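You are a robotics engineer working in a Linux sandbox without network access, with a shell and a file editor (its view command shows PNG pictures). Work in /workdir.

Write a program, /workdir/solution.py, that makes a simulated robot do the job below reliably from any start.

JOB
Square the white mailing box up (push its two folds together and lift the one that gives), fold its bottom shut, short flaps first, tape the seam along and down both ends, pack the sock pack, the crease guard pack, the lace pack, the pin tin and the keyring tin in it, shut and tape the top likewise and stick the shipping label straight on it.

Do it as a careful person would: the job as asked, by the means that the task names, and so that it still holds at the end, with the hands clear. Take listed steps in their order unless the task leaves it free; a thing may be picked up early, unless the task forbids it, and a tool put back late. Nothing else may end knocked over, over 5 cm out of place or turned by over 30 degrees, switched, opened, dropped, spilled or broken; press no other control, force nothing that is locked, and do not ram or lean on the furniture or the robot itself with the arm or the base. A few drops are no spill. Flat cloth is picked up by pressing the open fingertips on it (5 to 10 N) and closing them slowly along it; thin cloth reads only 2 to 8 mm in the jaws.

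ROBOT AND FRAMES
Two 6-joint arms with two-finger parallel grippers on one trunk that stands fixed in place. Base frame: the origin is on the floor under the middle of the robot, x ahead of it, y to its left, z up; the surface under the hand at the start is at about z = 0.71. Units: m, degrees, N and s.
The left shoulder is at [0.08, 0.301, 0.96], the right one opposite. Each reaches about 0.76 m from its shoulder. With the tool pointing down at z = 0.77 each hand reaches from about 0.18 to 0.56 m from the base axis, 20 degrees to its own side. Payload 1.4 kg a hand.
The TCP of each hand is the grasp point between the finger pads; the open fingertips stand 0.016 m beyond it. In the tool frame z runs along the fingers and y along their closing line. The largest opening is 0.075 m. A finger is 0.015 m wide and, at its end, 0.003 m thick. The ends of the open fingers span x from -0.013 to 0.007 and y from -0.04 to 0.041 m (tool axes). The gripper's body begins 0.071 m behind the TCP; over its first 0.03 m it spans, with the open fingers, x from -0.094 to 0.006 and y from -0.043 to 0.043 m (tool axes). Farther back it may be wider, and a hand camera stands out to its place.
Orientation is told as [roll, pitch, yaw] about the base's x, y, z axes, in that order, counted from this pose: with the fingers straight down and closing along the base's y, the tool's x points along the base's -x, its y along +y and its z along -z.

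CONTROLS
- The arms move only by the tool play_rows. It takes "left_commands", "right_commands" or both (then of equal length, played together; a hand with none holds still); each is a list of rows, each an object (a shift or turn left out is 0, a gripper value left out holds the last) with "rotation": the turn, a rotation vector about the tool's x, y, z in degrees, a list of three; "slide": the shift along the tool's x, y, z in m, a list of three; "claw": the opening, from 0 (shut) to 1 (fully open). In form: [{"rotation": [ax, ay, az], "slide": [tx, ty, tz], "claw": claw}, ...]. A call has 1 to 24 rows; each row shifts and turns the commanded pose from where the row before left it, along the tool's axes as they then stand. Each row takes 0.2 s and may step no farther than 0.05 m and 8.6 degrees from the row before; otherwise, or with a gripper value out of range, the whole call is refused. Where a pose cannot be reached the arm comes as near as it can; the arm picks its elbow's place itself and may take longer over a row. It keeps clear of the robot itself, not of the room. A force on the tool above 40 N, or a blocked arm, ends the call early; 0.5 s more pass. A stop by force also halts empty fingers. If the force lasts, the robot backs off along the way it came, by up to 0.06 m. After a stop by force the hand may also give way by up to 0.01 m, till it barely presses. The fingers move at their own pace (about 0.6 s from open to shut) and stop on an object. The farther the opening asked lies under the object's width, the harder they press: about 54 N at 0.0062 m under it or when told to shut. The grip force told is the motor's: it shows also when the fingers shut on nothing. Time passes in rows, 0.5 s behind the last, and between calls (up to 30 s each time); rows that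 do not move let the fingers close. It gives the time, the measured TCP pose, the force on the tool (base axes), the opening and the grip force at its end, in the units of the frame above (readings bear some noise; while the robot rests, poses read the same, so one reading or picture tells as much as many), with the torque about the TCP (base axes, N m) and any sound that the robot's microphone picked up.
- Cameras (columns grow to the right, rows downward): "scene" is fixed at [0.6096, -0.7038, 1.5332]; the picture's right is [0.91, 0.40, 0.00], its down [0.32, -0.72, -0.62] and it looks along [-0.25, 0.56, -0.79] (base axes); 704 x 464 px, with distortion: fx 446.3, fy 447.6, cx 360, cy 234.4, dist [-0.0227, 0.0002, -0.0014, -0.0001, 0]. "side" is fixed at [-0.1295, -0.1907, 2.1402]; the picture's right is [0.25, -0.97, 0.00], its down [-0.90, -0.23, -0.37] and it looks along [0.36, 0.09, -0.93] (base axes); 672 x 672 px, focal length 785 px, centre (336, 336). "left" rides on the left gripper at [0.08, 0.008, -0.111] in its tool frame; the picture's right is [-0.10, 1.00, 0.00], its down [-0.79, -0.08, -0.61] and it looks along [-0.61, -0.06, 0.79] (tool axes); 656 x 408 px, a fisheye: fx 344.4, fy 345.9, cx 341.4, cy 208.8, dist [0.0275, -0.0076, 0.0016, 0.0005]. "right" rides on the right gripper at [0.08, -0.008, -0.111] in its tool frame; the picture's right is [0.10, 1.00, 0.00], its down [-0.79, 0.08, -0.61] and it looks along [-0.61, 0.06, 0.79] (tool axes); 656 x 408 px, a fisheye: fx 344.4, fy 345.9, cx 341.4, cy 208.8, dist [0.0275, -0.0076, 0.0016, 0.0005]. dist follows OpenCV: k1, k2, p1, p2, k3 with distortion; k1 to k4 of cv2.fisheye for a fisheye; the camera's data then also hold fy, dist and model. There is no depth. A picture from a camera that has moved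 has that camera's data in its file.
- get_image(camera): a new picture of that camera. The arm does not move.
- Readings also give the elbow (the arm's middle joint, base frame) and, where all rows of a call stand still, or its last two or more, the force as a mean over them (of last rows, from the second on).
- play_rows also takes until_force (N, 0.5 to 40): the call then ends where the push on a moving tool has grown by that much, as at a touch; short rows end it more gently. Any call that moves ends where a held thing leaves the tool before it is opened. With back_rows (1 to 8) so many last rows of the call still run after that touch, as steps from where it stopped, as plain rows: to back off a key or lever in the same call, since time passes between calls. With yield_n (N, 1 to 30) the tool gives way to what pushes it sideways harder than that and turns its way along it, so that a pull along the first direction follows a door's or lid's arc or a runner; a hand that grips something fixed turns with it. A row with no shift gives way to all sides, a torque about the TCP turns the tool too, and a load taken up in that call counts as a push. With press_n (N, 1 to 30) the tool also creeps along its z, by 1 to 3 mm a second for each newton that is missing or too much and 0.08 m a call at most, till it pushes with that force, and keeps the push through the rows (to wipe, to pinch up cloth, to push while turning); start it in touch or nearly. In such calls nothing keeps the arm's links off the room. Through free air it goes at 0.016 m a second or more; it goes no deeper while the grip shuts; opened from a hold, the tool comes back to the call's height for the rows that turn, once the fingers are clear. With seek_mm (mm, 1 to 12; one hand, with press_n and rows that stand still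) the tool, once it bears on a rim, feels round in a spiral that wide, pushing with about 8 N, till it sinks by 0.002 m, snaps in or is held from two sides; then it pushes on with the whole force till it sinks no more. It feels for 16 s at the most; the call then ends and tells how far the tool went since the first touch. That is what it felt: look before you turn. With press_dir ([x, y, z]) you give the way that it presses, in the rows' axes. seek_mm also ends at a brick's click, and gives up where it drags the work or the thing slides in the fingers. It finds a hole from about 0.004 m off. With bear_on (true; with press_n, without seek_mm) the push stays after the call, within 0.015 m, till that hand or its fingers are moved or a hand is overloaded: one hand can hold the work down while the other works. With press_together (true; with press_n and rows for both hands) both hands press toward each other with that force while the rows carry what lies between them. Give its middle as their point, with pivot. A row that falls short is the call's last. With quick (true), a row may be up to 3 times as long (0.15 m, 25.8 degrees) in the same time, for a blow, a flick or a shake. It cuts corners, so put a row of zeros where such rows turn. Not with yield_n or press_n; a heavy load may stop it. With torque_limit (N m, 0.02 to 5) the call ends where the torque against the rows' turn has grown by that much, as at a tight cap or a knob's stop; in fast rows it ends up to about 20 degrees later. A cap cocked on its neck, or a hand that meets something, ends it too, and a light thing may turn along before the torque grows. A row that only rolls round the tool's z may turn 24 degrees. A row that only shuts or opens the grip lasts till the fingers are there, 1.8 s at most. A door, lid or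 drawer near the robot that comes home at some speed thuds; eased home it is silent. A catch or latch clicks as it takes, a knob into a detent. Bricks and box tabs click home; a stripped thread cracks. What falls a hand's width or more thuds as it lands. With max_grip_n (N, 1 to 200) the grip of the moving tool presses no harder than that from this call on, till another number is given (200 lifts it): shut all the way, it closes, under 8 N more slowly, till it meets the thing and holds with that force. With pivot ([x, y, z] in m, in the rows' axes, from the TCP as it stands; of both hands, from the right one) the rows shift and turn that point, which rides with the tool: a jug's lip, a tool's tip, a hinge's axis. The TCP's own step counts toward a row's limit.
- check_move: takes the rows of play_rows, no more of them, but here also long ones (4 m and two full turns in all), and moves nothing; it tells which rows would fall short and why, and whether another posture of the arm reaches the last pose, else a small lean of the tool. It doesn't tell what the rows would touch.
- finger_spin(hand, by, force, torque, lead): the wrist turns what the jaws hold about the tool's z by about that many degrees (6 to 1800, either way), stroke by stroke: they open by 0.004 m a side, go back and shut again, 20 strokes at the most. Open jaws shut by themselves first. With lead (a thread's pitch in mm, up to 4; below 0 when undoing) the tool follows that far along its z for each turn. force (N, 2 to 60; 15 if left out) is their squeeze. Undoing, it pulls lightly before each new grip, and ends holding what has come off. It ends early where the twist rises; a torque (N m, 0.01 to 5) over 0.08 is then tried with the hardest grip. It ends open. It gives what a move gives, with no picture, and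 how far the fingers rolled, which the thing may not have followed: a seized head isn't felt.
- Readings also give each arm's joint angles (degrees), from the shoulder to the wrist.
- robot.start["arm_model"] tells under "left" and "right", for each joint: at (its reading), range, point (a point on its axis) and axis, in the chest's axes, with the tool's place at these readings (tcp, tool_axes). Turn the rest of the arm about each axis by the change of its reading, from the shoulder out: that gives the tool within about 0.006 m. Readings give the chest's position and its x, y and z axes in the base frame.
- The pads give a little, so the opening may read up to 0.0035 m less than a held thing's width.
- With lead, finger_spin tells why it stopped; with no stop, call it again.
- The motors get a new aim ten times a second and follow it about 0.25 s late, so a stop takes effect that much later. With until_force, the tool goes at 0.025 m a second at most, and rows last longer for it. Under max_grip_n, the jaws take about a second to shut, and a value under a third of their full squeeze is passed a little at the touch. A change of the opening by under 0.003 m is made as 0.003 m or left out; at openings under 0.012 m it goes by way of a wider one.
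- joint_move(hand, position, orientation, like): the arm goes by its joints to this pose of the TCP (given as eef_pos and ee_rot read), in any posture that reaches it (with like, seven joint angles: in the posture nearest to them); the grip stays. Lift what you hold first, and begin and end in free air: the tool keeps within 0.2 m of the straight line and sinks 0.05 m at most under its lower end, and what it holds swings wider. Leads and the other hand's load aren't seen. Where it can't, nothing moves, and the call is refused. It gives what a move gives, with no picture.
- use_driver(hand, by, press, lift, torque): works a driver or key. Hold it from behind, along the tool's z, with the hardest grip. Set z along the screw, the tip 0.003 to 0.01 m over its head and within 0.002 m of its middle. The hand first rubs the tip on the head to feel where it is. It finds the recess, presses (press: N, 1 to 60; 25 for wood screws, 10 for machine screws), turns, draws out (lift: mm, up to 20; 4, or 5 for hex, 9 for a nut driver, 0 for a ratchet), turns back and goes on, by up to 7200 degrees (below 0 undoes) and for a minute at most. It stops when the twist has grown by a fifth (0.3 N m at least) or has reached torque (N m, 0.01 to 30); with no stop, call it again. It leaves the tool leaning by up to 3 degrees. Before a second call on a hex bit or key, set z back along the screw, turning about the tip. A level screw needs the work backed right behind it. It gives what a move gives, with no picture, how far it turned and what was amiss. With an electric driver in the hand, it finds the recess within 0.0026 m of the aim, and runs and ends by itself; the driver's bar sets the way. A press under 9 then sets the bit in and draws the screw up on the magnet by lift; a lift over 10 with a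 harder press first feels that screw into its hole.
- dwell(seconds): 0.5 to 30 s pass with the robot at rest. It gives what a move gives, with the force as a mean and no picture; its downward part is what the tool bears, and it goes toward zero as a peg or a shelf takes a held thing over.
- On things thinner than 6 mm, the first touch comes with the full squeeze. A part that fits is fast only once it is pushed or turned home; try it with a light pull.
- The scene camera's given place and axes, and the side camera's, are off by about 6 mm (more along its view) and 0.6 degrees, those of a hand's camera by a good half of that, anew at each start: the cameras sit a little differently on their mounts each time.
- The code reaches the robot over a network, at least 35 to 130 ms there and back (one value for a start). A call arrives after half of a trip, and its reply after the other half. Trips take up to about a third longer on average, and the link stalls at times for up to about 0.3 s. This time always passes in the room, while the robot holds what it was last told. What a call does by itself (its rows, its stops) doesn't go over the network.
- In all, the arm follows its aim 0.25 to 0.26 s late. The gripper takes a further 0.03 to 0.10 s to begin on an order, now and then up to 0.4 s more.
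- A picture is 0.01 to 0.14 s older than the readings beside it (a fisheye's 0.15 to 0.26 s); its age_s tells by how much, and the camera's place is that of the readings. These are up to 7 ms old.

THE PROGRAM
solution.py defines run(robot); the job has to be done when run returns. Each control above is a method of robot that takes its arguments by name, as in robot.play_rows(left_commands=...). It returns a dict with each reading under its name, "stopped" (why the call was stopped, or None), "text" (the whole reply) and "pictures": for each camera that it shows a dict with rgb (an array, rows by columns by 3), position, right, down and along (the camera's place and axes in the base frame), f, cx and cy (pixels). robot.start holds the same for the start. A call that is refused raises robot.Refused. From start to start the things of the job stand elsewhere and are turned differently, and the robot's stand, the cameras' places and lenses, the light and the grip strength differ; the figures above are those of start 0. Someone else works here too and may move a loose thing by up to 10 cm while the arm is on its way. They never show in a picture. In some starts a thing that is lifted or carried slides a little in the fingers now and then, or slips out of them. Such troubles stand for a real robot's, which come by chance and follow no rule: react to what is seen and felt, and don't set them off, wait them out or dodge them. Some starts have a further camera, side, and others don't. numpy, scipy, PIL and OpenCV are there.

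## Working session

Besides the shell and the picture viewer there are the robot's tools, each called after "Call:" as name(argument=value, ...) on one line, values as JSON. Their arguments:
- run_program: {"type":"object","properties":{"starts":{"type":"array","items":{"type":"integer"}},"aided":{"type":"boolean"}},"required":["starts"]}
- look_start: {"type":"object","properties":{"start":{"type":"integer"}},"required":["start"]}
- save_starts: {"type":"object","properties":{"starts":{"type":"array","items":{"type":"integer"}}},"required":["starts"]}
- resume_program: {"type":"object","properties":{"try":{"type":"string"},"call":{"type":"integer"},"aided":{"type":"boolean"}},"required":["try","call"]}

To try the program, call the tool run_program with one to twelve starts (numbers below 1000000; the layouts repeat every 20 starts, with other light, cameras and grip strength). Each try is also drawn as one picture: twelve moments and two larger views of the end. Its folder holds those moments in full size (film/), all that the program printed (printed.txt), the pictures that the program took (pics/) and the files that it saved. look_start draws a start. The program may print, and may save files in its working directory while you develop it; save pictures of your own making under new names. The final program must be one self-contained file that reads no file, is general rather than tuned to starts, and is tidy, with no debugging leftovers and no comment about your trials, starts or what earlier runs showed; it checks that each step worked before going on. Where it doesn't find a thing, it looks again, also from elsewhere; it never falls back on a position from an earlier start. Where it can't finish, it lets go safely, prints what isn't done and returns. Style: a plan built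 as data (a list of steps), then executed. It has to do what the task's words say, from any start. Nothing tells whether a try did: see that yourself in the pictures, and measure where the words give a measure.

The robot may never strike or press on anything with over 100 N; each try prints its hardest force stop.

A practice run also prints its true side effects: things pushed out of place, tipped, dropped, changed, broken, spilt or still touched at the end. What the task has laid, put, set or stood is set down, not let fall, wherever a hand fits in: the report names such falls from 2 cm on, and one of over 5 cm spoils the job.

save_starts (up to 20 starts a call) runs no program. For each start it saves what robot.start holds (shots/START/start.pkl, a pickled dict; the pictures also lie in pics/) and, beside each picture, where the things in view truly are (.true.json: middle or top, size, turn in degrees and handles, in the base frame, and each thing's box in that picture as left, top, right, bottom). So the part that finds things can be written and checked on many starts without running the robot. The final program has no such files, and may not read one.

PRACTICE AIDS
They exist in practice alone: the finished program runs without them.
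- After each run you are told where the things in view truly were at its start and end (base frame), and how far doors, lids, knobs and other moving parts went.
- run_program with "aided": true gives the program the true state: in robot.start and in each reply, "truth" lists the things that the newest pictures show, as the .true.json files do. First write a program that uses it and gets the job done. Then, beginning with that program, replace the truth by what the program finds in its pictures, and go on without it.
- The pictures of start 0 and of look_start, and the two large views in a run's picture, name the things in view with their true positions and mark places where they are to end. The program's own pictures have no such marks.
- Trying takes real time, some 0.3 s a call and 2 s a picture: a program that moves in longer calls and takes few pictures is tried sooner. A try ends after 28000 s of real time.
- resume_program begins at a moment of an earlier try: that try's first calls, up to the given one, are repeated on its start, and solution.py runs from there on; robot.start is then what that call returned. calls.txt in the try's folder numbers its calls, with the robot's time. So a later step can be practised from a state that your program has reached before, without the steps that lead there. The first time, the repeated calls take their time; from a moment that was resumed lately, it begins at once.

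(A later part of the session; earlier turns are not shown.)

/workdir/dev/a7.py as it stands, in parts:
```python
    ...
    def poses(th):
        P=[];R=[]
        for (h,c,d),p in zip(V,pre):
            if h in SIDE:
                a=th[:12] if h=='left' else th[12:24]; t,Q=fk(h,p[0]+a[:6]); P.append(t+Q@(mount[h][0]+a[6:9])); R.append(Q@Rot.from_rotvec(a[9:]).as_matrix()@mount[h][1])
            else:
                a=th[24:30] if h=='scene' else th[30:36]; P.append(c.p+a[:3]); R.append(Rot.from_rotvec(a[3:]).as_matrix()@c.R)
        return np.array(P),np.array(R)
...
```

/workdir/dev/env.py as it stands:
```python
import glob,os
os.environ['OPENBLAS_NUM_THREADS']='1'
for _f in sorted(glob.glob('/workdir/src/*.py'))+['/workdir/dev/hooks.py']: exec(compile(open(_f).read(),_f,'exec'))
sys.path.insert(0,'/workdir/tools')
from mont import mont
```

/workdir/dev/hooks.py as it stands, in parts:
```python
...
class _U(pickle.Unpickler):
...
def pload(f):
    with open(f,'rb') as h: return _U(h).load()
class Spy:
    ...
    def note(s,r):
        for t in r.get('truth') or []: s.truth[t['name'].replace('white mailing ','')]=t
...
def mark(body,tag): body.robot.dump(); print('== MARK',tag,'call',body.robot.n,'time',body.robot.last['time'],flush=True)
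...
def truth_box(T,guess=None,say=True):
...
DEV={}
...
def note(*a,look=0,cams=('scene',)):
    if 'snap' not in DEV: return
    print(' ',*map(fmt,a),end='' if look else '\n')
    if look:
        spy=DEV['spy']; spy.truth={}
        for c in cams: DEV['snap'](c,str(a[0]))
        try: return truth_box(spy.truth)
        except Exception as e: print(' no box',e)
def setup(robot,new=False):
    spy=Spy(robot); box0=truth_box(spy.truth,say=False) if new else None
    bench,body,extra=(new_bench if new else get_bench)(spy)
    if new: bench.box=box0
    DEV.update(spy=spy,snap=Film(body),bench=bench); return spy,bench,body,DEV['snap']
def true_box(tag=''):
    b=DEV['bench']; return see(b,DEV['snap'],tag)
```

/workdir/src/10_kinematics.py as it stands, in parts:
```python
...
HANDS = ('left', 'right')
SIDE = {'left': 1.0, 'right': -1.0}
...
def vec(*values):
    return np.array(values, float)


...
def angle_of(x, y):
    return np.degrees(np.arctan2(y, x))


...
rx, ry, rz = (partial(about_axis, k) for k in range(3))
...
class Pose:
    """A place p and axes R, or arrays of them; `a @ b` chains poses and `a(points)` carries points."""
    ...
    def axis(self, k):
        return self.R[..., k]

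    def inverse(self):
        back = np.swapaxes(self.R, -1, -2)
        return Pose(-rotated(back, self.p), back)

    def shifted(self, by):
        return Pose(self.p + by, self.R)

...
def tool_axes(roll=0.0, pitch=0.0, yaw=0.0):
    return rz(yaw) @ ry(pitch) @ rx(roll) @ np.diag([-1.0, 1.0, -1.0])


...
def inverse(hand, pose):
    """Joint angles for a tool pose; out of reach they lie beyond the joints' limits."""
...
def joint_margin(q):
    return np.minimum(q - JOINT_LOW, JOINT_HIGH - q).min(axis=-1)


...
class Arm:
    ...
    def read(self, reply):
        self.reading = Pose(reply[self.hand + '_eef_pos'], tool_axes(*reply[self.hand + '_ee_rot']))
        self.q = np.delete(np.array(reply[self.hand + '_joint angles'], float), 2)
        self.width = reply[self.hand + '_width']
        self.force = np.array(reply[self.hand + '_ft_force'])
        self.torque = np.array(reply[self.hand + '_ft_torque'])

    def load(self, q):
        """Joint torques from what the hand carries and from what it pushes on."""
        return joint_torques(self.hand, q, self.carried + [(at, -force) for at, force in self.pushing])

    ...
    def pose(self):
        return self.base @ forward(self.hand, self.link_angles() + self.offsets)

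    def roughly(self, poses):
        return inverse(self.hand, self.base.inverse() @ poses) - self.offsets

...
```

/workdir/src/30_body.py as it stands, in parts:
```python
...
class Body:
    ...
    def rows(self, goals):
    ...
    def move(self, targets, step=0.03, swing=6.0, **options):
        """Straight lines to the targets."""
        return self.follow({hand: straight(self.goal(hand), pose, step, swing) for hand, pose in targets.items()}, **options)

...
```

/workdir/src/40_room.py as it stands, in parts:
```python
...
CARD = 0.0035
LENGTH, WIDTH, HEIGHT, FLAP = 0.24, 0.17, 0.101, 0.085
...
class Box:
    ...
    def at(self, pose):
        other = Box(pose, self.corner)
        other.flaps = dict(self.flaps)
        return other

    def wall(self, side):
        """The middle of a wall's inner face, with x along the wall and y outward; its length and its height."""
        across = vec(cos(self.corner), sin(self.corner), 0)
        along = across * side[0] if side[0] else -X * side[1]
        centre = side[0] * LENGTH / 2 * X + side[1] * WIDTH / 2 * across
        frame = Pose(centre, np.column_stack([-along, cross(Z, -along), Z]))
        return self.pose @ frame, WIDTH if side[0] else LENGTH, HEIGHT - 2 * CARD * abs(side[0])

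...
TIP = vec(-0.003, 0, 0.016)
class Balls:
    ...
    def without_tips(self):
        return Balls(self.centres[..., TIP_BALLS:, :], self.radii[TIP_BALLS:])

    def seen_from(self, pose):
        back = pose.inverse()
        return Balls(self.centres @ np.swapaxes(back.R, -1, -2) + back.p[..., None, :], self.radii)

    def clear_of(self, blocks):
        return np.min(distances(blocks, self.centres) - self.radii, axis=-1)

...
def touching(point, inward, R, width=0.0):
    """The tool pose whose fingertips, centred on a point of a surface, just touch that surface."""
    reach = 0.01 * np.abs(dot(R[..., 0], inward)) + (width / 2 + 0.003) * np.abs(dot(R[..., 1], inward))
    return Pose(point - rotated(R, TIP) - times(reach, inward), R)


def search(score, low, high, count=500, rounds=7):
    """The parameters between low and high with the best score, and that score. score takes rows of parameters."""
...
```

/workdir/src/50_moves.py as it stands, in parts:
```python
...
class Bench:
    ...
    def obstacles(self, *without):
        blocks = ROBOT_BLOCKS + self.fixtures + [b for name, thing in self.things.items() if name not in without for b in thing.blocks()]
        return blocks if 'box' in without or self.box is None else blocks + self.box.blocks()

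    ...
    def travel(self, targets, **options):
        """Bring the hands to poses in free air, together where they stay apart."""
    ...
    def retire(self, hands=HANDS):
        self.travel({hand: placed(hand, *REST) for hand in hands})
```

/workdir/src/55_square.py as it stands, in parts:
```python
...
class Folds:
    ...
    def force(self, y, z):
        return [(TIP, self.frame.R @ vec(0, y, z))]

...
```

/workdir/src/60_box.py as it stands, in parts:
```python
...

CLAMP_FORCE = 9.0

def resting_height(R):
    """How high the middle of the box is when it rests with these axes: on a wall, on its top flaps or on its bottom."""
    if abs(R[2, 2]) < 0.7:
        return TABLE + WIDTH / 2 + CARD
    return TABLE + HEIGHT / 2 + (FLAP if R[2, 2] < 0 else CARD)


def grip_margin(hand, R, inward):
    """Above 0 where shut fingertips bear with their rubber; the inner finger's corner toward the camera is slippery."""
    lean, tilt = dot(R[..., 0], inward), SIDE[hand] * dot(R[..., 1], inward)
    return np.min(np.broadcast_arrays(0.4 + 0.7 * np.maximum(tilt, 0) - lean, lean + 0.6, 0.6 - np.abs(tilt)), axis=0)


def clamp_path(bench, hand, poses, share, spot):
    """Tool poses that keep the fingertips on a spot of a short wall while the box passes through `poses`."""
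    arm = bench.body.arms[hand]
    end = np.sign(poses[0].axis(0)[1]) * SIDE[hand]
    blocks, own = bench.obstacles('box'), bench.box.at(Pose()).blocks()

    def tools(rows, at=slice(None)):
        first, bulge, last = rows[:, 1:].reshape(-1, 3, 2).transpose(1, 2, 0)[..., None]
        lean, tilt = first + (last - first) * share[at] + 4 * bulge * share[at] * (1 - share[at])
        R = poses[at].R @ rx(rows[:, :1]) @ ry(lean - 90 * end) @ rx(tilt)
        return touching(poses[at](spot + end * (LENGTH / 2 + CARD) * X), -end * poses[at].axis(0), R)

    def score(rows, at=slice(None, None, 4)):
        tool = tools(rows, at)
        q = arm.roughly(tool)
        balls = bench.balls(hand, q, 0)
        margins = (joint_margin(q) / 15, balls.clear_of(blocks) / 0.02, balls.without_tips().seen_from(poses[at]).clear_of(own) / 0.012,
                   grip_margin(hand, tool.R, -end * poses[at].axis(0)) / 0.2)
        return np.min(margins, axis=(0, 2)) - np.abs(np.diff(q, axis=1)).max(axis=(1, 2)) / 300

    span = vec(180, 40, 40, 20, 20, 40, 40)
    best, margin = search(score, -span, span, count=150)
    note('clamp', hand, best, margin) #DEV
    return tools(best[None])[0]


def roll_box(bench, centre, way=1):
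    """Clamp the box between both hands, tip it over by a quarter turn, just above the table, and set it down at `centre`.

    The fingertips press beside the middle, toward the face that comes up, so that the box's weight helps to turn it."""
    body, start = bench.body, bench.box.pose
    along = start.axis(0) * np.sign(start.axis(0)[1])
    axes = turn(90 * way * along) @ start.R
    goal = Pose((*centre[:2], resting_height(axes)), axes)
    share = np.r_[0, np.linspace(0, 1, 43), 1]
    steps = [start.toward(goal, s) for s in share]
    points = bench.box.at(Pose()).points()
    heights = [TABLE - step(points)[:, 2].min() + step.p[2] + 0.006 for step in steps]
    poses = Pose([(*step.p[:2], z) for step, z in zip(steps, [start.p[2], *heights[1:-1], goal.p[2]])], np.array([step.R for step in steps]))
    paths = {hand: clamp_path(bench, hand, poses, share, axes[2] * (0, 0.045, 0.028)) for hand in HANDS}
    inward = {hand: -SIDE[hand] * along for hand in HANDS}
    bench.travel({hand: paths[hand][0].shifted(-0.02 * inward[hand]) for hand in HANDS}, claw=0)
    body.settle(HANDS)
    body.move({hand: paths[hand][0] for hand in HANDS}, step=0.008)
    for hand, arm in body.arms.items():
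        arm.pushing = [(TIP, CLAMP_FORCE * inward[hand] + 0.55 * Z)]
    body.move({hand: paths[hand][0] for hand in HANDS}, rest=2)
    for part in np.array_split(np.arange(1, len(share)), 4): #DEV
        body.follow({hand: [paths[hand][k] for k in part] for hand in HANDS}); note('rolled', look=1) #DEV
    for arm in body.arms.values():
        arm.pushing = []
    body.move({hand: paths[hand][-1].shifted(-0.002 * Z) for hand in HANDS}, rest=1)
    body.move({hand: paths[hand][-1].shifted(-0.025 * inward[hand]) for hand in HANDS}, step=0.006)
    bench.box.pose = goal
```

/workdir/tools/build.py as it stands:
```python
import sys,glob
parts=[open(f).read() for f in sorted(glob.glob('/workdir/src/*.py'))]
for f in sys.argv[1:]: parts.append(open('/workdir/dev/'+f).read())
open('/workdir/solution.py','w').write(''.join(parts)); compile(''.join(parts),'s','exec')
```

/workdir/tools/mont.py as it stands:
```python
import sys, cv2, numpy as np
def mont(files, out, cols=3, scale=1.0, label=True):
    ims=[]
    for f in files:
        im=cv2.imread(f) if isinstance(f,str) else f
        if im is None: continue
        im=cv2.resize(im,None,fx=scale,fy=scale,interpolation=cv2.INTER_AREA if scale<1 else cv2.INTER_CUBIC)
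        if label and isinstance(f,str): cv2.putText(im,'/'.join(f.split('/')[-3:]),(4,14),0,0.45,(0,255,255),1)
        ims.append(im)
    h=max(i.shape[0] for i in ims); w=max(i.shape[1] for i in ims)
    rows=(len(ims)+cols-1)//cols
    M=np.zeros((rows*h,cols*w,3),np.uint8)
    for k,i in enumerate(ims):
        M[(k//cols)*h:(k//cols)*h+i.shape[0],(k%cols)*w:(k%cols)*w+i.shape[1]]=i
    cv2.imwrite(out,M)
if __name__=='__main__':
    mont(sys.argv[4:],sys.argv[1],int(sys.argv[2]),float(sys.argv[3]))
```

View /workdir/view/a.png

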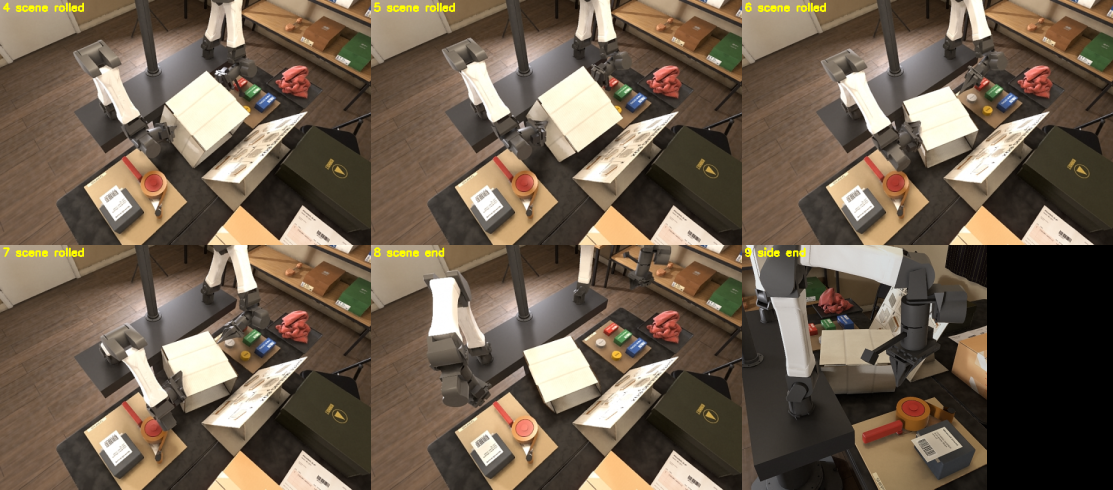

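```bash
cd /workdir && sed -n 1,200p dev/x10.py | cut -c1-260; sed -n 1,200p dev/x11.py | cut -c1-260; for r in runs/03[2-6]*; do echo "# $r"; cut -c1-170 $r/printed.txt | head -40; done
```

```text
def run(robot):
    spy=Spy(robot); bench,body,extra=get_bench(spy); snap=Film(body); L,R=body.arms['left'],body.arms['right']
    def st(tag):
        spy.truth={}; snap('scene'); b=truth_box(spy.truth,say=False)
        rel=[(b.pose.inverse()(body.pose(h)(TIP))*1000).round(0) for h in HANDS]
        print(tag,*rel,'u',b.pose.R[:,0].round(2),'rot %.0f'%angle_of(b.pose.R[0,2],-b.pose.R[2,2]),b.corner,'Fy',L.force[1],R.force[1],b.pose.p,[round(v) for v in b.flaps.values()])
        return b
    start=bench.box.pose; centre=(0.335,0)
    along = start.axis(0) * np.sign(start.axis(0)[1])
    axes = turn(90 * along) @ start.R
    goal = Pose((*centre[:2], resting_height(axes)), axes)
    share = np.r_[0, np.linspace(0, 1, 16), 1]
    heights = TABLE+0.0885*cos(90*share)+0.1355*sin(90*share)+np.r_[0,np.full(16,0.005),0]
    steps = [start.toward(goal, s) for s in share]
    poses = Pose([(*p.p[:2], z) for p, z in zip(steps, heights)], np.array([p.R for p in steps]))
    G={h:body.goal(h) for h in HANDS}
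    paths={}
    for hand,(first,bulge,last,spin) in (('left',(-30.326,-4.502,-32.18,-144.447)),('right',(-25.463,-14.845,-29.733,36.93))):
        end = np.sign(poses[0].axis(0)[1]) * SIDE[hand]
        lean = first + (last - first) * share + 4 * bulge * share * (1 - share)
        paths[hand]=touching(poses(vec(end * (LENGTH / 2 + CARD), 0.04, 0.011)), -end * poses.axis(0), poses.R @ rx(spin) @ ry(lean - 90 * end), CLAMP_WIDTH)
        print(paths[hand][0].gap(G[hand]), joint_margin(body.arms[hand].roughly(paths[hand])).min())
    for h,a in body.arms.items(): a.pushing=[(TIP,-SIDE[h]*12*Y+0.55*Z)]
    body.move(G,rest=2)
    for ks in np.array_split(np.arange(1,18),9):
        body.follow({hand: [paths[hand][k - 1].toward(paths[hand][k], s / 3) for k in ks for s in (1,2,3)] for hand in HANDS}); b=st(ks[-1])
        if abs(b.pose.p[2]-heights[ks[-1]])>0.02: break
    else:
        for arm in body.arms.values(): arm.pushing = []
        body.move({h: body.goal(h) for h in HANDS},rest=1)
        body.move({h: paths[h][-1].shifted(0.025*SIDE[h]*Y) for h in HANDS}, step=0.006); see(bench,snap,'free'); bench.retire(); see(bench,snap,'end'); mark(body,'end')
def run(robot):
    spy=Spy(robot); bench,body,extra=get_bench(spy); snap=Film(body)
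    spots={'left':vec(0.335,0.09,0.7205),'right':vec(0.335,-0.16,0.7235)}
    bench.travel({h:Pose(spots[h]+0.08*Z,tool_axes()) for h in HANDS},claw=0.0)
    def test(dx,Rs,w,way=Y):
        P={h:touching(spots[h]+dx*X,-Z,Rs(SIDE[h]),w) for h in HANDS}
        try: body.move({h:P[h].shifted(0.015*Z) for h in HANDS},claw=w)
        except Failed: return ' -- --'
        for h,a in body.arms.items(): a.pushing=[(TIP,-8*Z)]
        body.move(P,step=0.005,rest=1); y0={h:body.pose(h)(TIP)@way for h in HANDS}
        body.move({h:P[h].shifted(-0.02*SIDE[h]*way) for h in HANDS},step=0.005,rest=1)
        o='%2.0f %2.0f'%tuple(-SIDE[h]*(body.pose(h)(TIP)@way-y0[h])*1000 for h in HANDS)
        for h,a in body.arms.items(): a.pushing=[]
        body.move({h:P[h].shifted(0.015*Z) for h in HANDS}); return o
    for w in (0.05,0):
      for pitch in (-12,-22,-32,-45,28):
        print('w',w,'pitch %3d'%pitch,' | '.join(test(0.09 if pitch<0 else 0,lambda s:tool_axes(0,pitch,0)@rx(s*t),w) for t in (-8,0,8)))
    print('roll',' | '.join(test(0,lambda s:tool_axes(-s*t,0,0),0) for t in (30,42)))
# runs/032_start20
== RESUMED 84
clamp [130.  32.  10.] [-127.   30.   15.] 89.4 e[-6. -2. -0.] F[ 1.6 10.   2.2] e[-4. -1. -2.] F[ 0.  -9.4  1.9] [0.336 0.006 0.799]
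0.003 [130.  32.  10.] [-127.   33.   16.] 89.5 e[-6. -2. -2.] F[ 1.8  8.8 -3.7] e[-3. -1. -1.] F[-0.7 -9.1 -4.6] [0.336 0.007 0.799]
0.006 [129.  37.  12.] [-127.   33.   16.] 90.5 e[-5. -2. -1.] F[ 1.6  9.1 -3.4] e[-4. -1. -1.] F[-0.4 -9.1 -4. ] [0.336 0.007 0.801]
0.01 [128.  42.  12.] [-128.   33.   16.] 91.9 e[-5. -2.  0.] F[ 2.5  9.6 -3.1] e[-3. -1. -1.] F[-0.2 -9.5 -2.5] [0.336 0.007 0.803]
0.015 [126.  47.  12.] [-129.   33.   16.] 93.3 e[-6. -2. -0.] F[ 1.9  8.7 -3.9] e[-3. -1. -1.] F[-0.1 -8.  -4.6] [0.336 0.007 0.806]
0.02 [125.  52.  12.] [-130.   32.   16.] 94.7 e[-6. -2. -0.] F[ 1.5  9.2 -3.6] e[-3. -0. -1.] F[ 0.3 -9.4 -3.7] [0.336 0.007 0.808]
0.03 [120.  63.  13.] [-132.   32.   16.] 98.5 e[-7. -4.  1.] F[ 2.1  7.7 -3.9] e[-1. -0.  2.] F[ 0.6 -8.9 -3.3] [0.336 0.007 0.814]
0.02 [121.  53.  19.] [-133.   32.   15.] 98.3 e[-8. -4.  1.] F[-0.1 11.7  1.9] e[ 1. -1.  3.] F[ -1.5 -10.9   2.5] [0.334 0.008 0.81 ]
0.01 [124.  45.  25.] [-131.   33.   15.] 95.7 e[-1. -3.  2.] F[-1.7 11.1  3.5] e[ 3. -2.  1.] F[ -1.7 -13.2   2.8] [0.335 0.008 0.804]
0 [127.  35.  24.] [-129.   34.   15.] 92.8 e[-2. -3.  2.] F[-1.  13.1  3.6] e[ 2. -2.  1.] F[ -2.3 -12.7   3.7] [0.335 0.007 0.799]
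-0.01 [128.  24.  21.] [-128.   34.   15.] 91.9 e[-1. -1.  2.] F[-0.6 13.8  3.8] e[ 2. -1. 11.] F[ -1.4 -14.1   7.1] [0.337 0.008 0.799]
0.01 [127.  43.  14.] [-128.   34.   15.] 92.4 e[-6. -2.  1.] F[ 1.1 10.6 -4.3] e[-6. -0.  3.] F[ -0.3 -10.6  -3.5] [0.333 0.007 0.805]
0.03 [118.  63.  18.] [-133.   32.   16.] 99.6 e[-7. -4.  1.] F[ 1.3  8.5 -3.4] e[-4.  0.  4.] F[ 0.1 -9.  -2.7] [0.332 0.007 0.815]
# runs/033_start20
== RESUMED 84
(0, 0) l slid 12.9 x.n 0.64 y.n -0.00 | r slid  5.3 x.n 0.40 y.n -0.01 |
(4, 0) l slid  3.0 x.n 0.60 y.n 0.06 | r slid 13.6 x.n 0.43 y.n 0.06 |
(-4, 0) l slid 12.7 x.n 0.64 y.n -0.06 | r slid  3.2 x.n 0.38 y.n -0.06 |
Traceback (most recent call last):
  File "solution.py", line 1176, in run
    for a in ((0,0),(4,0),(-4,0),(8,0),(-8,0),(0,15),(0,-10),(0,0,0.0),(0,15,0.0),(0,0)): test(a,*a)
                                                                                          ~~~~^^^^^^
  File "solution.py", line 1171, in test
    body.move({h:P[h].shifted(0.01*SIDE[h]*Y) for h in HANDS},claw=w,rest=3); body.move(P,step=0.005)
    ~~~~~~~~~^^^^^^^^^^^^^^^^^^^^^^^^^^^^^^^^^^^^^^^^^^^^^^^^^^^^^^^^^^^^^^^
  File "solution.py", line 605, in move
    return self.follow({hand: straight(self.goal(hand), pose, step, swing) for hand, pose in targets.items()}, **options)
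           ~~~~~~~~~~~^^^^^^^^^^^^^^^^^^^^^^^^^^^^^^^^^^^^^^^^^^^^^^^^^^^^^^^^^^^^^^^^^^^^^^^^^^^^^^^^^^^^^^^^^^^^^^^^^^^
  File "solution.py", line 601, in follow
    return self.play({hand: self.joint_path(hand, poses) for hand, poses in paths.items()}, **options)
                            ~~~~~~~~~~~~~~~^^^^^^^^^^^^^
  File "solution.py", line 596, in joint_path
    raise Failed(f'the {hand} hand cannot reach where it has to go')
<run_path>.Failed: the left hand cannot reach where it has to go
# runs/034_start20
== RESUMED 34
  !! 37 72.6 play_rows {'left hand out of reach, approached as far as the arm can': "row 5 (row 5: the arm would meet the robot's body; short by 0.006 m and 1.0 degrees)"
  !! 42 77.4 play_rows {'left hand out of reach, approached as far as the arm can': "row 1 (row 1: the arm would meet the robot's body; short by 0.004 m and 1.0 degrees)"
  !! 49 85.0 play_rows {'left hand out of reach, approached as far as the arm can': "row 4 (row 4: the arm would meet the robot's body; short by 0.004 m and 1.0 degrees)"
  !! 54 89.8 play_rows {'right hand out of reach, approached as far as the arm can': "row 1 (row 1: the arm would meet the robot's body; short by 0.003 m and 1.0 degrees)
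  !! 61 97.1 play_rows {'right hand out of reach, approached as far as the arm can': "row 3 (row 3: the arm would meet the robot's body; short by 0.003 m and 0.0 degrees)
  !! 66 101.8 play_rows {'right hand out of reach, approached as far as the arm can': "row 1 (row 1: the arm would meet the robot's body; short by 0.006 m and 1.0 degrees
  !! 73 109.0 play_rows {'right hand out of reach, approached as far as the arm can': "row 1 (row 1: the arm would meet the robot's body; short by 0.006 m and 1.0 degrees
  !! 78 113.7 play_rows {'right hand out of reach, approached as far as the arm can': "row 1 (row 1: the arm would meet the robot's body; short by 0.01 m and 2.0 degrees)
  !! 85 121.3 play_rows {'right hand out of reach, approached as far as the arm can': "row 4 (row 4: the arm would meet the robot's body; short by 0.007 m and 1.0 degrees
  !! 90 126.1 play_rows {'right hand out of reach, approached as far as the arm can': "row 1 (row 1: the arm would meet the robot's body; short by 0.005 m and 1.0 degrees
w 0.05 pitch -25 -20:  1  1 |  -7: -1  1 |   0: -0  0 |   7: -0 -0 |  20: -0  0
w 0.05 pitch   0 -20:  3  3 |  -7:  2  2 |   0:  2  2 |   7:  2  2 |  20:  2  2
w 0.05 pitch  15 -20:  3  5 |  -7:  2  2 |   0:  2  3 |   7:  2  2 |  20:  2  2
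  !! 137 194.8 play_rows {'left hand out of reach, approached as far as the arm can': "row 2 (row 2: the arm would meet the robot's body; short by 0.005 m and 1.0 degrees
  !! 142 199.7 play_rows {'left hand out of reach, approached as far as the arm can': "row 1 (row 1: the arm would meet the robot's body; short by 0.007 m and 2.0 degrees
  !! 149 207.4 play_rows {'left hand out of reach, approached as far as the arm can': "row 4 (row 4: the arm would meet the robot's body; short by 0.004 m and 1.0 degrees
  !! 154 212.2 play_rows {'left hand out of reach, approached as far as the arm can': "row 1 (row 1: the arm would meet the robot's body; short by 0.004 m and 1.0 degrees
  !! 161 219.1 play_rows {'right hand out of reach, approached as far as the arm can': "row 1 (row 1: the arm would meet the robot's body; short by 0.004 m and 1.0 degree
  !! 166 223.8 play_rows {'right hand out of reach, approached as far as the arm can': "row 1 (row 1: the arm would meet the robot's body; short by 0.011 m and 2.0 degree
  !! 173 230.8 play_rows {'right hand out of reach, approached as far as the arm can': "row 1 (row 1: the arm would meet the robot's body; short by 0.006 m and 1.0 degree
  !! 178 235.5 play_rows {'right hand out of reach, approached as far as the arm can': "row 1 (row 1: the arm would meet the robot's body; short by 0.009 m and 2.0 degree
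  !! 185 243.2 play_rows {'right hand out of reach, approached as far as the arm can': "row 4 (row 4: the arm would meet the robot's body; short by 0.004 m and 1.0 degree
  !! 190 248.0 play_rows {'right hand out of reach, approached as far as the arm can': "row 1 (row 1: the arm would meet the robot's body; short by 0.004 m and 1.0 degree
w 0.0 pitch -25 -20:  1 -1 |  -7: -0  1 |   0: -1  1 |   7: -1  0 |  20: -0  0
w 0.0 pitch   0 -20:  2  4 |  -7:  2  1 |   0:  2  1 |   7:  2  2 |  20:  1  2
w 0.0 pitch  15 -20:  2  3 |  -7:  1  2 |   0:  2  2 |   7:  1  2 |  20:  1  3
# runs/035_start20
== RESUMED 34
dy -0.05  2  1 |  1  2 |  1  2
dy 0.05  1  1 |  1  1 |  2  1
Traceback (most recent call last):
  File "solution.py", line 1178, in run
    print('w',w,'lean',lean,' | '.join(test(vec(0.01,0,0),tool_axes(lean,0,0)@rz(sp)@rx(t),w) for sp in (-90,90) for t in (-5,5)))
                            ~~~~~~~~~~^^^^^^^^^^^^^^^^^^^^^^^^^^^^^^^^^^^^^^^^^^^^^^^^^^^^^^^^^^^^^^^^^^^^^^^^^^^^^^^^^^^^^^^^^^^
  File "solution.py", line 1178, in <genexpr>
    print('w',w,'lean',lean,' | '.join(test(vec(0.01,0,0),tool_axes(lean,0,0)@rz(sp)@rx(t),w) for sp in (-90,90) for t in (-5,5)))
                                       ~~~~^^^^^^^^^^^^^^^^^^^^^^^^^^^^^^^^^^^^^^^^^^^^^^^^^^
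  File "solution.py", line 1168, in test
    body.move({h:P[h].shifted(0.015*Z) for h in HANDS},claw=w)
    ~~~~~~~~~^^^^^^^^^^^^^^^^^^^^^^^^^^^^^^^^^^^^^^^^^^^^^^^^^
  File "solution.py", line 605, in move
    return self.follow({hand: straight(self.goal(hand), pose, step, swing) for hand, pose in targets.items()}, **options)
           ~~~~~~~~~~~^^^^^^^^^^^^^^^^^^^^^^^^^^^^^^^^^^^^^^^^^^^^^^^^^^^^^^^^^^^^^^^^^^^^^^^^^^^^^^^^^^^^^^^^^^^^^^^^^^^
  File "solution.py", line 601, in follow
    return self.play({hand: self.joint_path(hand, poses) for hand, poses in paths.items()}, **options)
                            ~~~~~~~~~~~~~~~^^^^^^^^^^^^^
  File "solution.py", line 596, in joint_path
    raise Failed(f'the {hand} hand cannot reach where it has to go')
<run_path>.Failed: the left hand cannot reach where it has to go
# runs/036_start20
== RESUMED 34
w 0.05 pitch -12  2  2 |  2  2 |  3  3
w 0.05 pitch -22  2  3 |  2  2 |  2  2
w 0.05 pitch -32  2  3 |  2  2 |  2  1
w 0.05 pitch -45 20 24 |  2  1 |  3  1
w 0.05 pitch  28  2  3 |  2  3 |  2  2
w 0 pitch -12  2  2 |  1  1 |  2  2
w 0 pitch -22  2  2 |  2  2 |  2  2
w 0 pitch -32  1  2 |  2  2 |  2  2
w 0 pitch -45 17 15 |  2  1 |  2  1
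w 0 pitch  28  2  2 |  2  2 |  2  2
roll  2  2 |  7  9
```

```bash
cd /workdir && cat > dev/x14.py <<'E'
def run(robot):
    spy,bench,body,snap=setup(robot)
    spots={'left':vec(0.335,0.09,0.7205),'right':vec(0.335,-0.16,0.7235)}
    bench.travel({h:Pose(spots[h]+0.08*Z,tool_axes()) for h in HANDS},claw=0.0)
    def test(dx,Rs,w,way=X):
        P={h:touching(spots[h]+dx*X,-Z,Rs(SIDE[h]),w) for h in HANDS}
        try: body.move({h:P[h].shifted(0.015*Z) for h in HANDS},claw=w)
        except Failed: return ' -- --'
        for h,a in body.arms.items(): a.pushing=[(TIP,-8*Z)]
        body.move(P,step=0.008,rest=1); y0={h:body.pose(h)(TIP)[1] for h in HANDS}
        body.move({h:P[h].shifted(-0.014*SIDE[h]*Y) for h in HANDS},step=0.007,rest=1)
        o='%2.0f %2.0f'%tuple(-SIDE[h]*(body.pose(h)(TIP)[1]-y0[h])*1000 for h in HANDS)
        for h,a in body.arms.items(): a.pushing=[]
        body.move({h:P[h].shifted(0.015*Z) for h in HANDS}); return o
    ts=(-28,-22,-17,-12,-6,0,6,12,17,22,28)
    print('tilt     ',' | '.join('%5d'%t for t in ts))
    for k,pitch in enumerate((32,23,15,7,0,-8,-16,-25)):
        o=[test(0.08 if pitch<0 else 0.02,lambda s:tool_axes(0,pitch,0)@rx(s*t),0) for t in ts[::1-2*(k%2)]][::1-2*(k%2)]
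        print('pitch %3d'%pitch,' | '.join(o),flush=True)
E
python3 tools/build.py hooks.py x14.py
```

```text
(no output)
```

Call:
resume_program(try="038_start40", call=33, aided=true)

```text
start 40: the program crashed; ended at 148 s after 75 calls; force stops 0; side effects: none; picture: runs/039_start40/film.png
truly, at the start (base frame, m): white mailing box middle [0.335, 0.035, 0.712], turned -90.0 degrees; sock pack middle [0.445, 0.37, 0.735], turned -90.0 degrees; white mailing box inside top [0.29, 0.035, 0.798], turned -90.0 degrees; crease guard pack middle [0.35, 0.375, 0.733], turned -90.0 degrees; lace pack middle [0.26, 0.38, 0.729], turned -90.0 degrees; pin tin middle [0.405, 0.25, 0.729], turned -90.0 degrees; keyring tin middle [0.29, 0.255, 0.727], turned -90.0 degrees; shipping label middle [0.37, -0.512, 0.791], turned -90.0 degrees; white mailing box front bottom flap middle [0.241, 0.035, 0.712], turned to 0.0 degrees (shut 90.0, open 0.0); white mailing box left bottom flap middle [0.245, 0.07, 0.719], turned to 0.0 degrees (shut 90.0, open 0.0); white mailing box left wall middle [0.335, 0.07, 0.719], turned to 2.0 degrees (shut 90.0, open 0.0); white mailing box back bottom flap middle [0.241, -0.135, 0.722], turned to 0.0 degrees (shut 90.0, open 0.0); white mailing box back wall middle [0.335, -0.135, 0.722], turned to 178.0 degrees (shut 90.0, open 0.0); white mailing box right bottom flap middle [0.245, -0.17, 0.715], turned to -0.0 degrees (shut 90.0, open 0.0); white mailing box right wall middle [0.335, -0.17, 0.715], turned to 2.0 degrees (shut 90.0, open 0.0); white mailing box front top flap middle [0.429, 0.035, 0.712], turned to 0.0 degrees (shut 90.0, open 0.0)
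truly, at the end (base frame, m): white mailing box middle [0.291, 0.036, 0.712], turned -90.0 degrees; sock pack middle [0.445, 0.37, 0.735], turned -90.0 degrees; white mailing box inside top [0.246, 0.036, 0.798], turned -90.0 degrees; crease guard pack middle [0.35, 0.375, 0.733], turned -90.0 degrees; lace pack middle [0.26, 0.38, 0.729], turned -90.0 degrees; pin tin middle [0.405, 0.25, 0.729], turned -90.0 degrees; keyring tin middle [0.29, 0.255, 0.727], turned -90.0 degrees; shipping label middle [0.37, -0.512, 0.791], turned -90.0 degrees; white mailing box right top flap middle [0.38, -0.17, 0.715], turned to -0.1 degrees (shut 90.0, open 0.0); white mailing box back top flap middle [0.384, -0.135, 0.721], turned to 0.4 degrees (shut 90.0, open 0.0); white mailing box left top flap middle [0.381, 0.07, 0.718], turned to 0.3 degrees (shut 90.0, open 0.0); white mailing box front top flap middle [0.385, 0.035, 0.712], turned to 0.0 degrees (shut 90.0, open 0.0); white mailing box left wall middle [0.291, 0.071, 0.719], turned to 2.0 degrees (shut 90.0, open 0.0); white mailing box right wall middle [0.29, -0.17, 0.715], turned to 2.0 degrees (shut 90.0, open 0.0); white mailing box back wall middle [0.29, -0.134, 0.722], turned to 178.0 degrees (shut 90.0, open 0.0); white mailing box left bottom flap middle [0.201, 0.071, 0.719], turned to 0.0 degrees (shut 90.0, open 0.0)
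truly, parts that move: white mailing box front bottom flap turns from 90 (shut) to 0 (open) degrees: 0 at the start, 0 to 0 on the way, 0 at the end; white mailing box left bottom flap turns from 90 (shut) to 0 (open) degrees: 0 at the start, 0 to 0 on the way, 0 at the end; white mailing box left wall turns from 90 (shut) to 0 (open) degrees: 2 at the start, 2 to 2 on the way, 2 at the end; white mailing box back bottom flap turns from 90 (shut) to 0 (open) degrees: 0 at the start, 0 to 0 on the way, 0 at the end; white mailing box back wall turns from 90 (shut) to 0 (open) degrees: 178 at the start, 178 to 178 on the way, 178 at the end; white mailing box right bottom flap turns from 90 (shut) to 0 (open) degrees: -0 at the start, -0 to -0 on the way, -0 at the end; white mailing box right wall turns from 90 (shut) to 0 (open) degrees: 2 at the start, 2 to 2 on the way, 2 at the end; white mailing box front top flap turns from 90 (shut) to 0 (open) degrees: 0 at the start, 0 to 0 on the way, 0 at the end
t on something, up to 9 N': ''} None
  !! 37 65.2 play_rows {'the left forearm leant on something, up to 6 N': ''} None
pitch  32  -- -- |  -- -- |  -- -- |  -- -- |  -- -- |  1  1 |  2  1 |  1  1 |  1  1 |  2 16 |  2  1
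  !! 93 132.9 play_rows {'right hand out of reach, approached as far as the arm can': 'row 1 (row 1: the arm would meet the other arm; short by 0.005 m and 1.0 degrees)'} None
pitch  23  -- -- |  -- -- | -1 -0 |  1  1 |  2  1 |  1  2 |  2  1 |  2  1 |  1  2 |  2  1 |  2  1
  !! 99 138.9 play_rows {'left hand out of reach, approached as far as the arm can': 'row 2 (row 2: the arm would meet the other arm; short by 0.005 m and 4.0 degrees)', 'right hand out of reach, approached as far as the arm can': 'row 2 (row 2: the arm would meet the other arm; short by 0.004 m and 3.0 degrees)'} None
  !! 104 143.7 play_rows {'left hand out of reach, approached as far as the arm can': 'row 1 (row 1: the arm would meet the other arm; short by 0.014 m and 3.0 degrees)', 'right hand out of reach, approached as far as the arm can': 'row 1 (row 1: the arm would meet the other arm; short by 0.011 m and 2.0 degrees)'} None
Traceback (most recent call last):
  File "solution.py", line 1231, in run
    o=[test(0.08 if pitch<0 else 0.02,lambda s:tool_axes(0,pitch,0)@rx(s*t),0) for t in ts[::1-2*(k%2)]][::1-2*(k%2)]
       ~~~~^^^^^^^^^^^^^^^^^^^^^^^^^^^^^^^^^^^^^^^^^^^^^^^^^^^^^^^^^^^^^^^^^^^
  File "solution.py", line 1224, in test
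    body.move({h:P[h].shifted(-0.014*SIDE[h]*Y) for h in HANDS},step=0.007,rest=1)
    ~~~~~~~~~^^^^^^^^^^^^^^^^^^^^^^^^^^^^^^^^^^^^^^^^^^^^^^^^^^^^^^^^^^^^^^^^^^^^^
  File "solution.py", line 596, in move
    return self.follow({hand: straight(self.goal(hand), pose, step, swing) for hand, pose in targets.items()}, **options)
           ~~~~~~~~~~~^^^^^^^^^^^^^^^^^^^^^^^^^^^^^^^^^^^^^^^^^^^^^^^^^^^^^^^^^^^^^^^^^^^^^^^^^^^^^^^^^^^^^^^^^^^^^^^^^^^
  File "solution.py", line 592, in follow
    return self.play({hand: self.joint_path(hand, poses) for hand, poses in paths.items()}, **options)
                            ~~~~~~~~~~~~~~~^^^^^^^^^^^^^
  File "solution.py", line 587, in joint_path
    raise Failed(f'the {hand} hand cannot reach where it has to go')
<run_path>.Failed: the left hand cannot reach where it has to go
```

```bash
cd /workdir
python3 - <<'E'
import re
s=open('/workdir/src/60_box.py').read()
a=s.index('def grip_margin'); 
new='''def clamp_path(bench, hand, poses, share, spot):
    """Tool poses that keep both fingertips on a short wall while the box passes through `poses`.

    The fingertips grip only while they stand nearly square on the card."""
    arm = bench.body.arms[hand]
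    end = np.sign(poses[0].axis(0)[1]) * SIDE[hand]
    blocks, own = bench.obstacles('box'), bench.box.at(Pose()).blocks()

    def tools(rows, at=slice(None)):
        spin, first, bulge, last = rows.T[..., None]
        lean = first + (last - first) * share[at] + 4 * bulge * share[at] * (1 - share[at])
        R = poses[at].R @ rx(spin) @ ry(np.clip(lean, -CLAMP_LEAN, CLAMP_LEAN) - 90 * end)
        return touching(poses[at](spot + end * (LENGTH / 2 + CARD) * X), -end * poses[at].axis(0), R, CLAMP_WIDTH)

    def score(rows, at=slice(None, None, 4)):
        q = arm.roughly(tools(rows, at))
        balls = bench.balls(hand, q, CLAMP_WIDTH)
        margins = joint_margin(q) / 8, balls.clear_of(blocks) / 0.015, balls.without_tips().seen_from(poses[at]).clear_of(own) / 0.008
        return np.min(margins, axis=(0, 2)) - np.abs(np.diff(q, axis=1)).max(axis=(1, 2)) / 300

    span = vec(180, CLAMP_LEAN, 8, CLAMP_LEAN)
    best, margin = search(score, -span, span, count=120)
    note('clamp', hand, best, margin) #DEV
    return tools(best[None])[0]


'''
b=s.index('def roll_box')
s=s[:a]+new+s[b:]
s=s.replace("CLAMP_FORCE = 9.0","CLAMP_FORCE, CLAMP_WIDTH, CLAMP_LEAN = 8.0, 0.05, 15.0")
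s=s.replace("axes[2] * (0, 0.045, 0.028)","(start.R[2] + axes[2]) * (0, 0.03, 0.012)").replace("for hand in HANDS}, claw=0)","for hand in HANDS}, claw=CLAMP_WIDTH)")
s=s.replace("note('rolled', look=1) #DEV","contacts('rolled') #DEV")
open('/workdir/src/60_box.py','w').write(s)
E
cat >> dev/hooks.py <<'E'
def contacts(tag):
    if 'snap' not in DEV: return
    spy=DEV['spy']; spy.truth={}; DEV['snap']('scene',tag); b=truth_box(spy.truth,say=False); body=DEV['bench'].body; o=[]
    for h in HANDS:
        w=b.wall((int(np.sign(b.pose.R[1,0]*SIDE[h])),0))[0]; P=body.pose(h); o+=[h[0],(w.inverse()(P(TIP))*1000).round(0),(P.R.T@-w.axis(1))[:2].round(2),body.arms[h].force[1]]
    print(' ',tag,*o,'c',b.pose.p,'u',b.pose.R[:,0].round(2),'rot %.0f cor %.0f'%(angle_of(b.pose.R[0,2],-b.pose.R[2,2]),b.corner))
def offline(run_dir,call):
    import io
    t=float([l for l in open(run_dir+'/calls.txt') if l.split()[0]==str(call)][0].split()[1])
    for f in sorted(glob.glob('/workdir/state/*.log'))[::-1]:
        with open(f,'rb') as h:
            while True:
                try: p,tt,n,b=pickle.load(h)
                except Exception: break
                if n==call and abs(tt-t)<0.11: return _U(io.BytesIO(b)).load()[1]['bench']
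E
cat > /tmp/a.py <<'E'
exec(open('/workdir/dev/env.py').read())
DEV['snap']=None
bench=offline('runs/038_start40',70)
bench.box=truth_box(pload('runs/038_start40/views.pkl')[2].truth)
class Stop(Exception): pass
def trav(*a,**k): raise Stop
bench.travel=trav
for R,way in ((bench.box.pose.R,1),(ry(90)@bench.box.pose.R,1),(ry(180)@bench.box.pose.R,1),(ry(90)@bench.box.pose.R,-1),(bench.box.pose.R,-1)):
    bench.box.pose=Pose((0.34,-0.03,resting_height(R)),R); t=time.time()
    try: roll_box(bench,(0.335,-0.03),way)
    except Stop: print(way,time.time()-t)
E
python3 /tmp/a.py
```

```text
   box [ 0.342 -0.025  0.798] u [ 0.03  1.   -0.  ] w [ 1.   -0.03  0.  ] yaw 88.4 corner 86.2 fit mm 0.7/8 B:0,-0,0,0 T:0,-0,0,0
  clamp left [45.076 15.     7.942 15.   ] 0.9885
  clamp right [ 25.368 -15.     -0.26  -15.   ] 0.4282
1 0.6110987663269043
  clamp left [-39.106  12.812   1.19   15.   ] 0.688
  clamp right [139.917  15.      5.934   7.348] 0.07943
1 0.605785608291626
  clamp left [-94.532  11.506  -4.288   5.195] -0.5729
  clamp right [23.196 14.094  1.728 10.168] -1.259
1 0.6273038387298584
  clamp left [-128.718  -14.077   -6.027   -8.63 ] 0.1747
  clamp right [ 34.621 -15.     -4.163 -15.   ] 0.6915
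-1 0.6067471504211426
  clamp left [-57.89   -8.073   3.166 -15.   ] -1.173
  clamp right [-36.31   14.749   3.527  15.   ] -0.3863
-1 0.61039137840271
```

```bash
cd /workdir && cat > dev/x15.py <<'E'
def run(robot):
    spy,bench,body,snap=setup(robot); true_box('free')
    roll_box(bench,(0.335,-0.03)); true_box('down')
    bench.retire(); true_box('end'); mark(body,'end')
E
python3 tools/build.py hooks.py x15.py
```

```text
(no output)
```

Call:
resume_program(try="038_start40", call=70, aided=true)

```text
start 40: the program ran to its end; ended at 175 s after 27 calls; force stops 0; side effects: none; picture: runs/040_start40/film.png
truly, at the start (base frame, m): white mailing box middle [0.335, 0.035, 0.712], turned -90.0 degrees; sock pack middle [0.445, 0.37, 0.735], turned -90.0 degrees; white mailing box inside top [0.29, 0.035, 0.798], turned -90.0 degrees; crease guard pack middle [0.35, 0.375, 0.733], turned -90.0 degrees; lace pack middle [0.26, 0.38, 0.729], turned -90.0 degrees; pin tin middle [0.405, 0.25, 0.729], turned -90.0 degrees; keyring tin middle [0.29, 0.255, 0.727], turned -90.0 degrees; shipping label middle [0.37, -0.512, 0.791], turned -90.0 degrees; white mailing box front bottom flap middle [0.241, 0.035, 0.712], turned to 0.0 degrees (shut 90.0, open 0.0); white mailing box left bottom flap middle [0.245, 0.07, 0.719], turned to 0.0 degrees (shut 90.0, open 0.0); white mailing box left wall middle [0.335, 0.07, 0.719], turned to 2.0 degrees (shut 90.0, open 0.0); white mailing box back bottom flap middle [0.241, -0.135, 0.722], turned to 0.0 degrees (shut 90.0, open 0.0); white mailing box back wall middle [0.335, -0.135, 0.722], turned to 178.0 degrees (shut 90.0, open 0.0); white mailing box right bottom flap middle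 [0.245, -0.17, 0.715], turned to -0.0 degrees (shut 90.0, open 0.0); white mailing box right wall middle [0.335, -0.17, 0.715], turned to 2.0 degrees (shut 90.0, open 0.0); white mailing box front top flap middle [0.429, 0.035, 0.712], turned to 0.0 degrees (shut 90.0, open 0.0)
truly, at the end (base frame, m): white mailing box middle [0.252, -0.027, 0.846], turned -92.0 degrees; sock pack middle [0.445, 0.37, 0.735], turned -90.0 degrees; white mailing box inside top [0.338, -0.031, 0.891], turned -92.0 degrees; crease guard pack middle [0.35, 0.375, 0.733], turned -90.0 degrees; lace pack middle [0.26, 0.38, 0.729], turned -90.0 degrees; pin tin middle [0.405, 0.25, 0.729], turned -90.0 degrees; keyring tin middle [0.29, 0.255, 0.727], turned -90.0 degrees; shipping label middle [0.37, -0.512, 0.791], turned -90.0 degrees; label feeder middle [0.396, -0.512, 0.753], turned -90.0 degrees; red tape gun middle [0.363, -0.365, 0.745], turned 0.0 degrees; tan work board middle [0.365, -0.44, 0.713], turned -90.0 degrees; white mailing box right bottom flap middle [0.334, -0.152, 0.936], turned to -0.0 degrees (shut 90.0, open 0.0); prize board middle [0.35, 0.325, 0.713], turned -90.0 degrees; white mailing box right wall middle [0.334, -0.152, 0.846], turned to 90.4 degrees (shut 90.0, open 0.0); white mailing box left bottom flap middle [0.343, 0.092, 0.936], turned to 0.0 degrees (shut 90.0, open 0.0); red t-shirt middle [0.474, 0.629, 0.75], its own corners (two of the hem, then the upper outer ends) [[0.555, 0.584, 0.716], [0.387, 0.559, 0.726], [0.41, 0.616, 0.715], [0.51, 0.629, 0.715]], the middle of its top edge [0.387, 0.689, 0.72], 19% lying open
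truly, parts that move: white mailing box front bottom flap turns from 90 (shut) to 0 (open) degrees: 0 at the start, 0 to 0 on the way, 0 at the end; white mailing box left bottom flap turns from 90 (shut) to 0 (open) degrees: 0 at the start, 0 to 0 on the way, 0 at the end; white mailing box left wall turns from 90 (shut) to 0 (open) degrees: 2 at the start, 2 to 135 on the way, 90.4 at the end; white mailing box back bottom flap turns from 90 (shut) to 0 (open) degrees: 0 at the start, 0 to 0 on the way, 0 at the end; white mailing box back wall turns from 90 (shut) to 0 (open) degrees: 178 at the start, 45 to 178 on the way, 89.6 at the end; white mailing box right bottom flap turns from 90 (shut) to 0 (open) degrees: -0 at the start, -0 to -0 on the way, -0 at the end; white mailing box right wall turns from 90 (shut) to 0 (open) degrees: 2 at the start, 2 to 135 on the way, 90.4 at the end; white mailing box front top flap turns from 90 (shut) to 0 (open) degrees: 0 at the start, 0 to 0.1 on the way, 0.1 at the end
== RESUMED 72
  free   box [ 0.342 -0.025  0.798] u [ 0.03  1.   -0.  ] w [ 1.   -0.03  0.  ] yaw 88.4 corner 86.2 fit mm 0.7/8 B:0,-0,0,0 T:0,-0,0,0
  clamp left [43.226 14.947  0.318 15.   ] 1.002
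  clamp right [ 23.636 -15.     -1.808 -15.   ] 0.5039
  rolled l [-25.   4. -18.] [-0.27  0.01] 3.4 r [ 29.   5. -18.] [0.24 0.  ] -3.8 c [ 0.342 -0.027  0.847] u [ 0.04  1.   -0.01] rot 21 cor 90
  rolled l [-24.   3. -18.] [-0.27  0.  ] 4.1 r [ 29.   5. -18.] [0.24 0.  ] -3.1 c [ 0.34  -0.028  0.874] u [ 0.03  1.   -0.01] rot 43 cor 91
  rolled l [-23.   3. -17.] [-0.29  0.01] 3.8 r [ 28.   5. -18.] [0.23 0.  ] -3.8 c [ 0.338 -0.029  0.874] u [ 0.02  1.   -0.02] rot 67 cor 91
  rolled l [-22.   3. -16.] [-0.27  0.01] 5.7 r [ 28.   5. -18.] [0.23 0.  ] -6.4 c [ 0.337 -0.03   0.848] u [ 0.04  1.   -0.01] rot 90 cor 90
  down   box [ 0.338 -0.03   0.846] u [0.04 1.   0.  ] w [ 0.  0. -1.] yaw 87.8 corner 89.6 fit mm 0.6/9 B:0,-0,0,0 T:0,-0,0,0
  end   box [ 0.339 -0.03   0.846] u [0.04 1.   0.  ] w [ 0.  0. -1.] yaw 87.8 corner 89.6 fit mm 0.4/4 B:0,-0,0,0 T:0,-0,0,0
== MARK end call 99 time 174.5
```

```bash
cd /workdir
ls view | head -50; tail -3 runs/040_start40/calls.txt; ls runs/00[5-9]*/pics | head -60 | tr '\n' ' '; ls runs
```

```text
a.png
b.png
med_left.png
med_right.png
95 174.5 s play_rows
96 174.6 s get_image
97 174.7 s get_image
runs/005_start0/pics: 000_left.json 000_left.png 000_right.json 000_right.png 000_scene.json 000_scene.png 000_side.json 000_side.png 004_left.json 004_left.png 005_right.json 005_right.png 007_left.json 007_left.png 008_right.json 008_right.png 011_left.json 011_left.png 012_right.json 012_right.png 014_left.json 014_left.png 015_right.json 015_right.png 018_left.json 018_left.png 019_right.json 019_right.png 023_left.json 023_left.png 024_right.json 024_right.png 026_left.json 026_left.png 027_right.json 027_right.png 030_left.json 030_left.png 031_right.json 031_right.png 033_left.json 033_left.png 034_right.json 034_right.png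 037_left.json 037_left.png 038_right.json 038_right.png 040_scene.json 040_scene.png 041_side.json 041_side.png  runs/007_start0/pics: 054_right.json 054_right.png 056_right.json 056_right.png 060_right.json 002_start0
003_start0
003_start11
003_start17
004_start0
005_start0
006_start0
007_start0
008_start0
009_start0
010_start0
011_start0
012_start0
013_start0
014_start0
015_start0
016_start0
017_start0
018_start0
019_start0
020_start0
021_start0
022_start0
023_start0
024_start0
025_start0
026_start0
027_start0
028_start0
029_start0
030_start0
031_start20
031_start40
031_start60
032_start20
033_start20
034_start20
035_start20
036_start20
037_start40
038_start20
038_start40
038_start60
039_start40
040_start40
```

```bash
cd /workdir && cat > /tmp/a.py <<'E'
exec(open('/workdir/dev/env.py').read())
ims=[cv2.imread('runs/005_start0/pics/%s.png'%n) for n in ('005_right','008_right','012_right','015_right')]
ims=[(255*(i/255.)**0.7).astype(np.uint8) for i in ims]
mont(ims,'/workdir/view/a.png',2,1.0)
E
python3 /tmp/a.py; ls runs/00[6-9]* | head -40
```

```text
runs/006_start0:
calls.txt
chk.txt
film
film.png
printed.txt
solution.py

runs/007_start0:
calls.txt
film
film.png
pics
printed.txt
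solution.py
views.pkl

runs/008_start0:
calls.txt
film
film.png
pics
printed.txt
solution.py
views.pkl

runs/009_start0:
calls.txt
film
film.png
pics
printed.txt
solution.py
views.pkl
```

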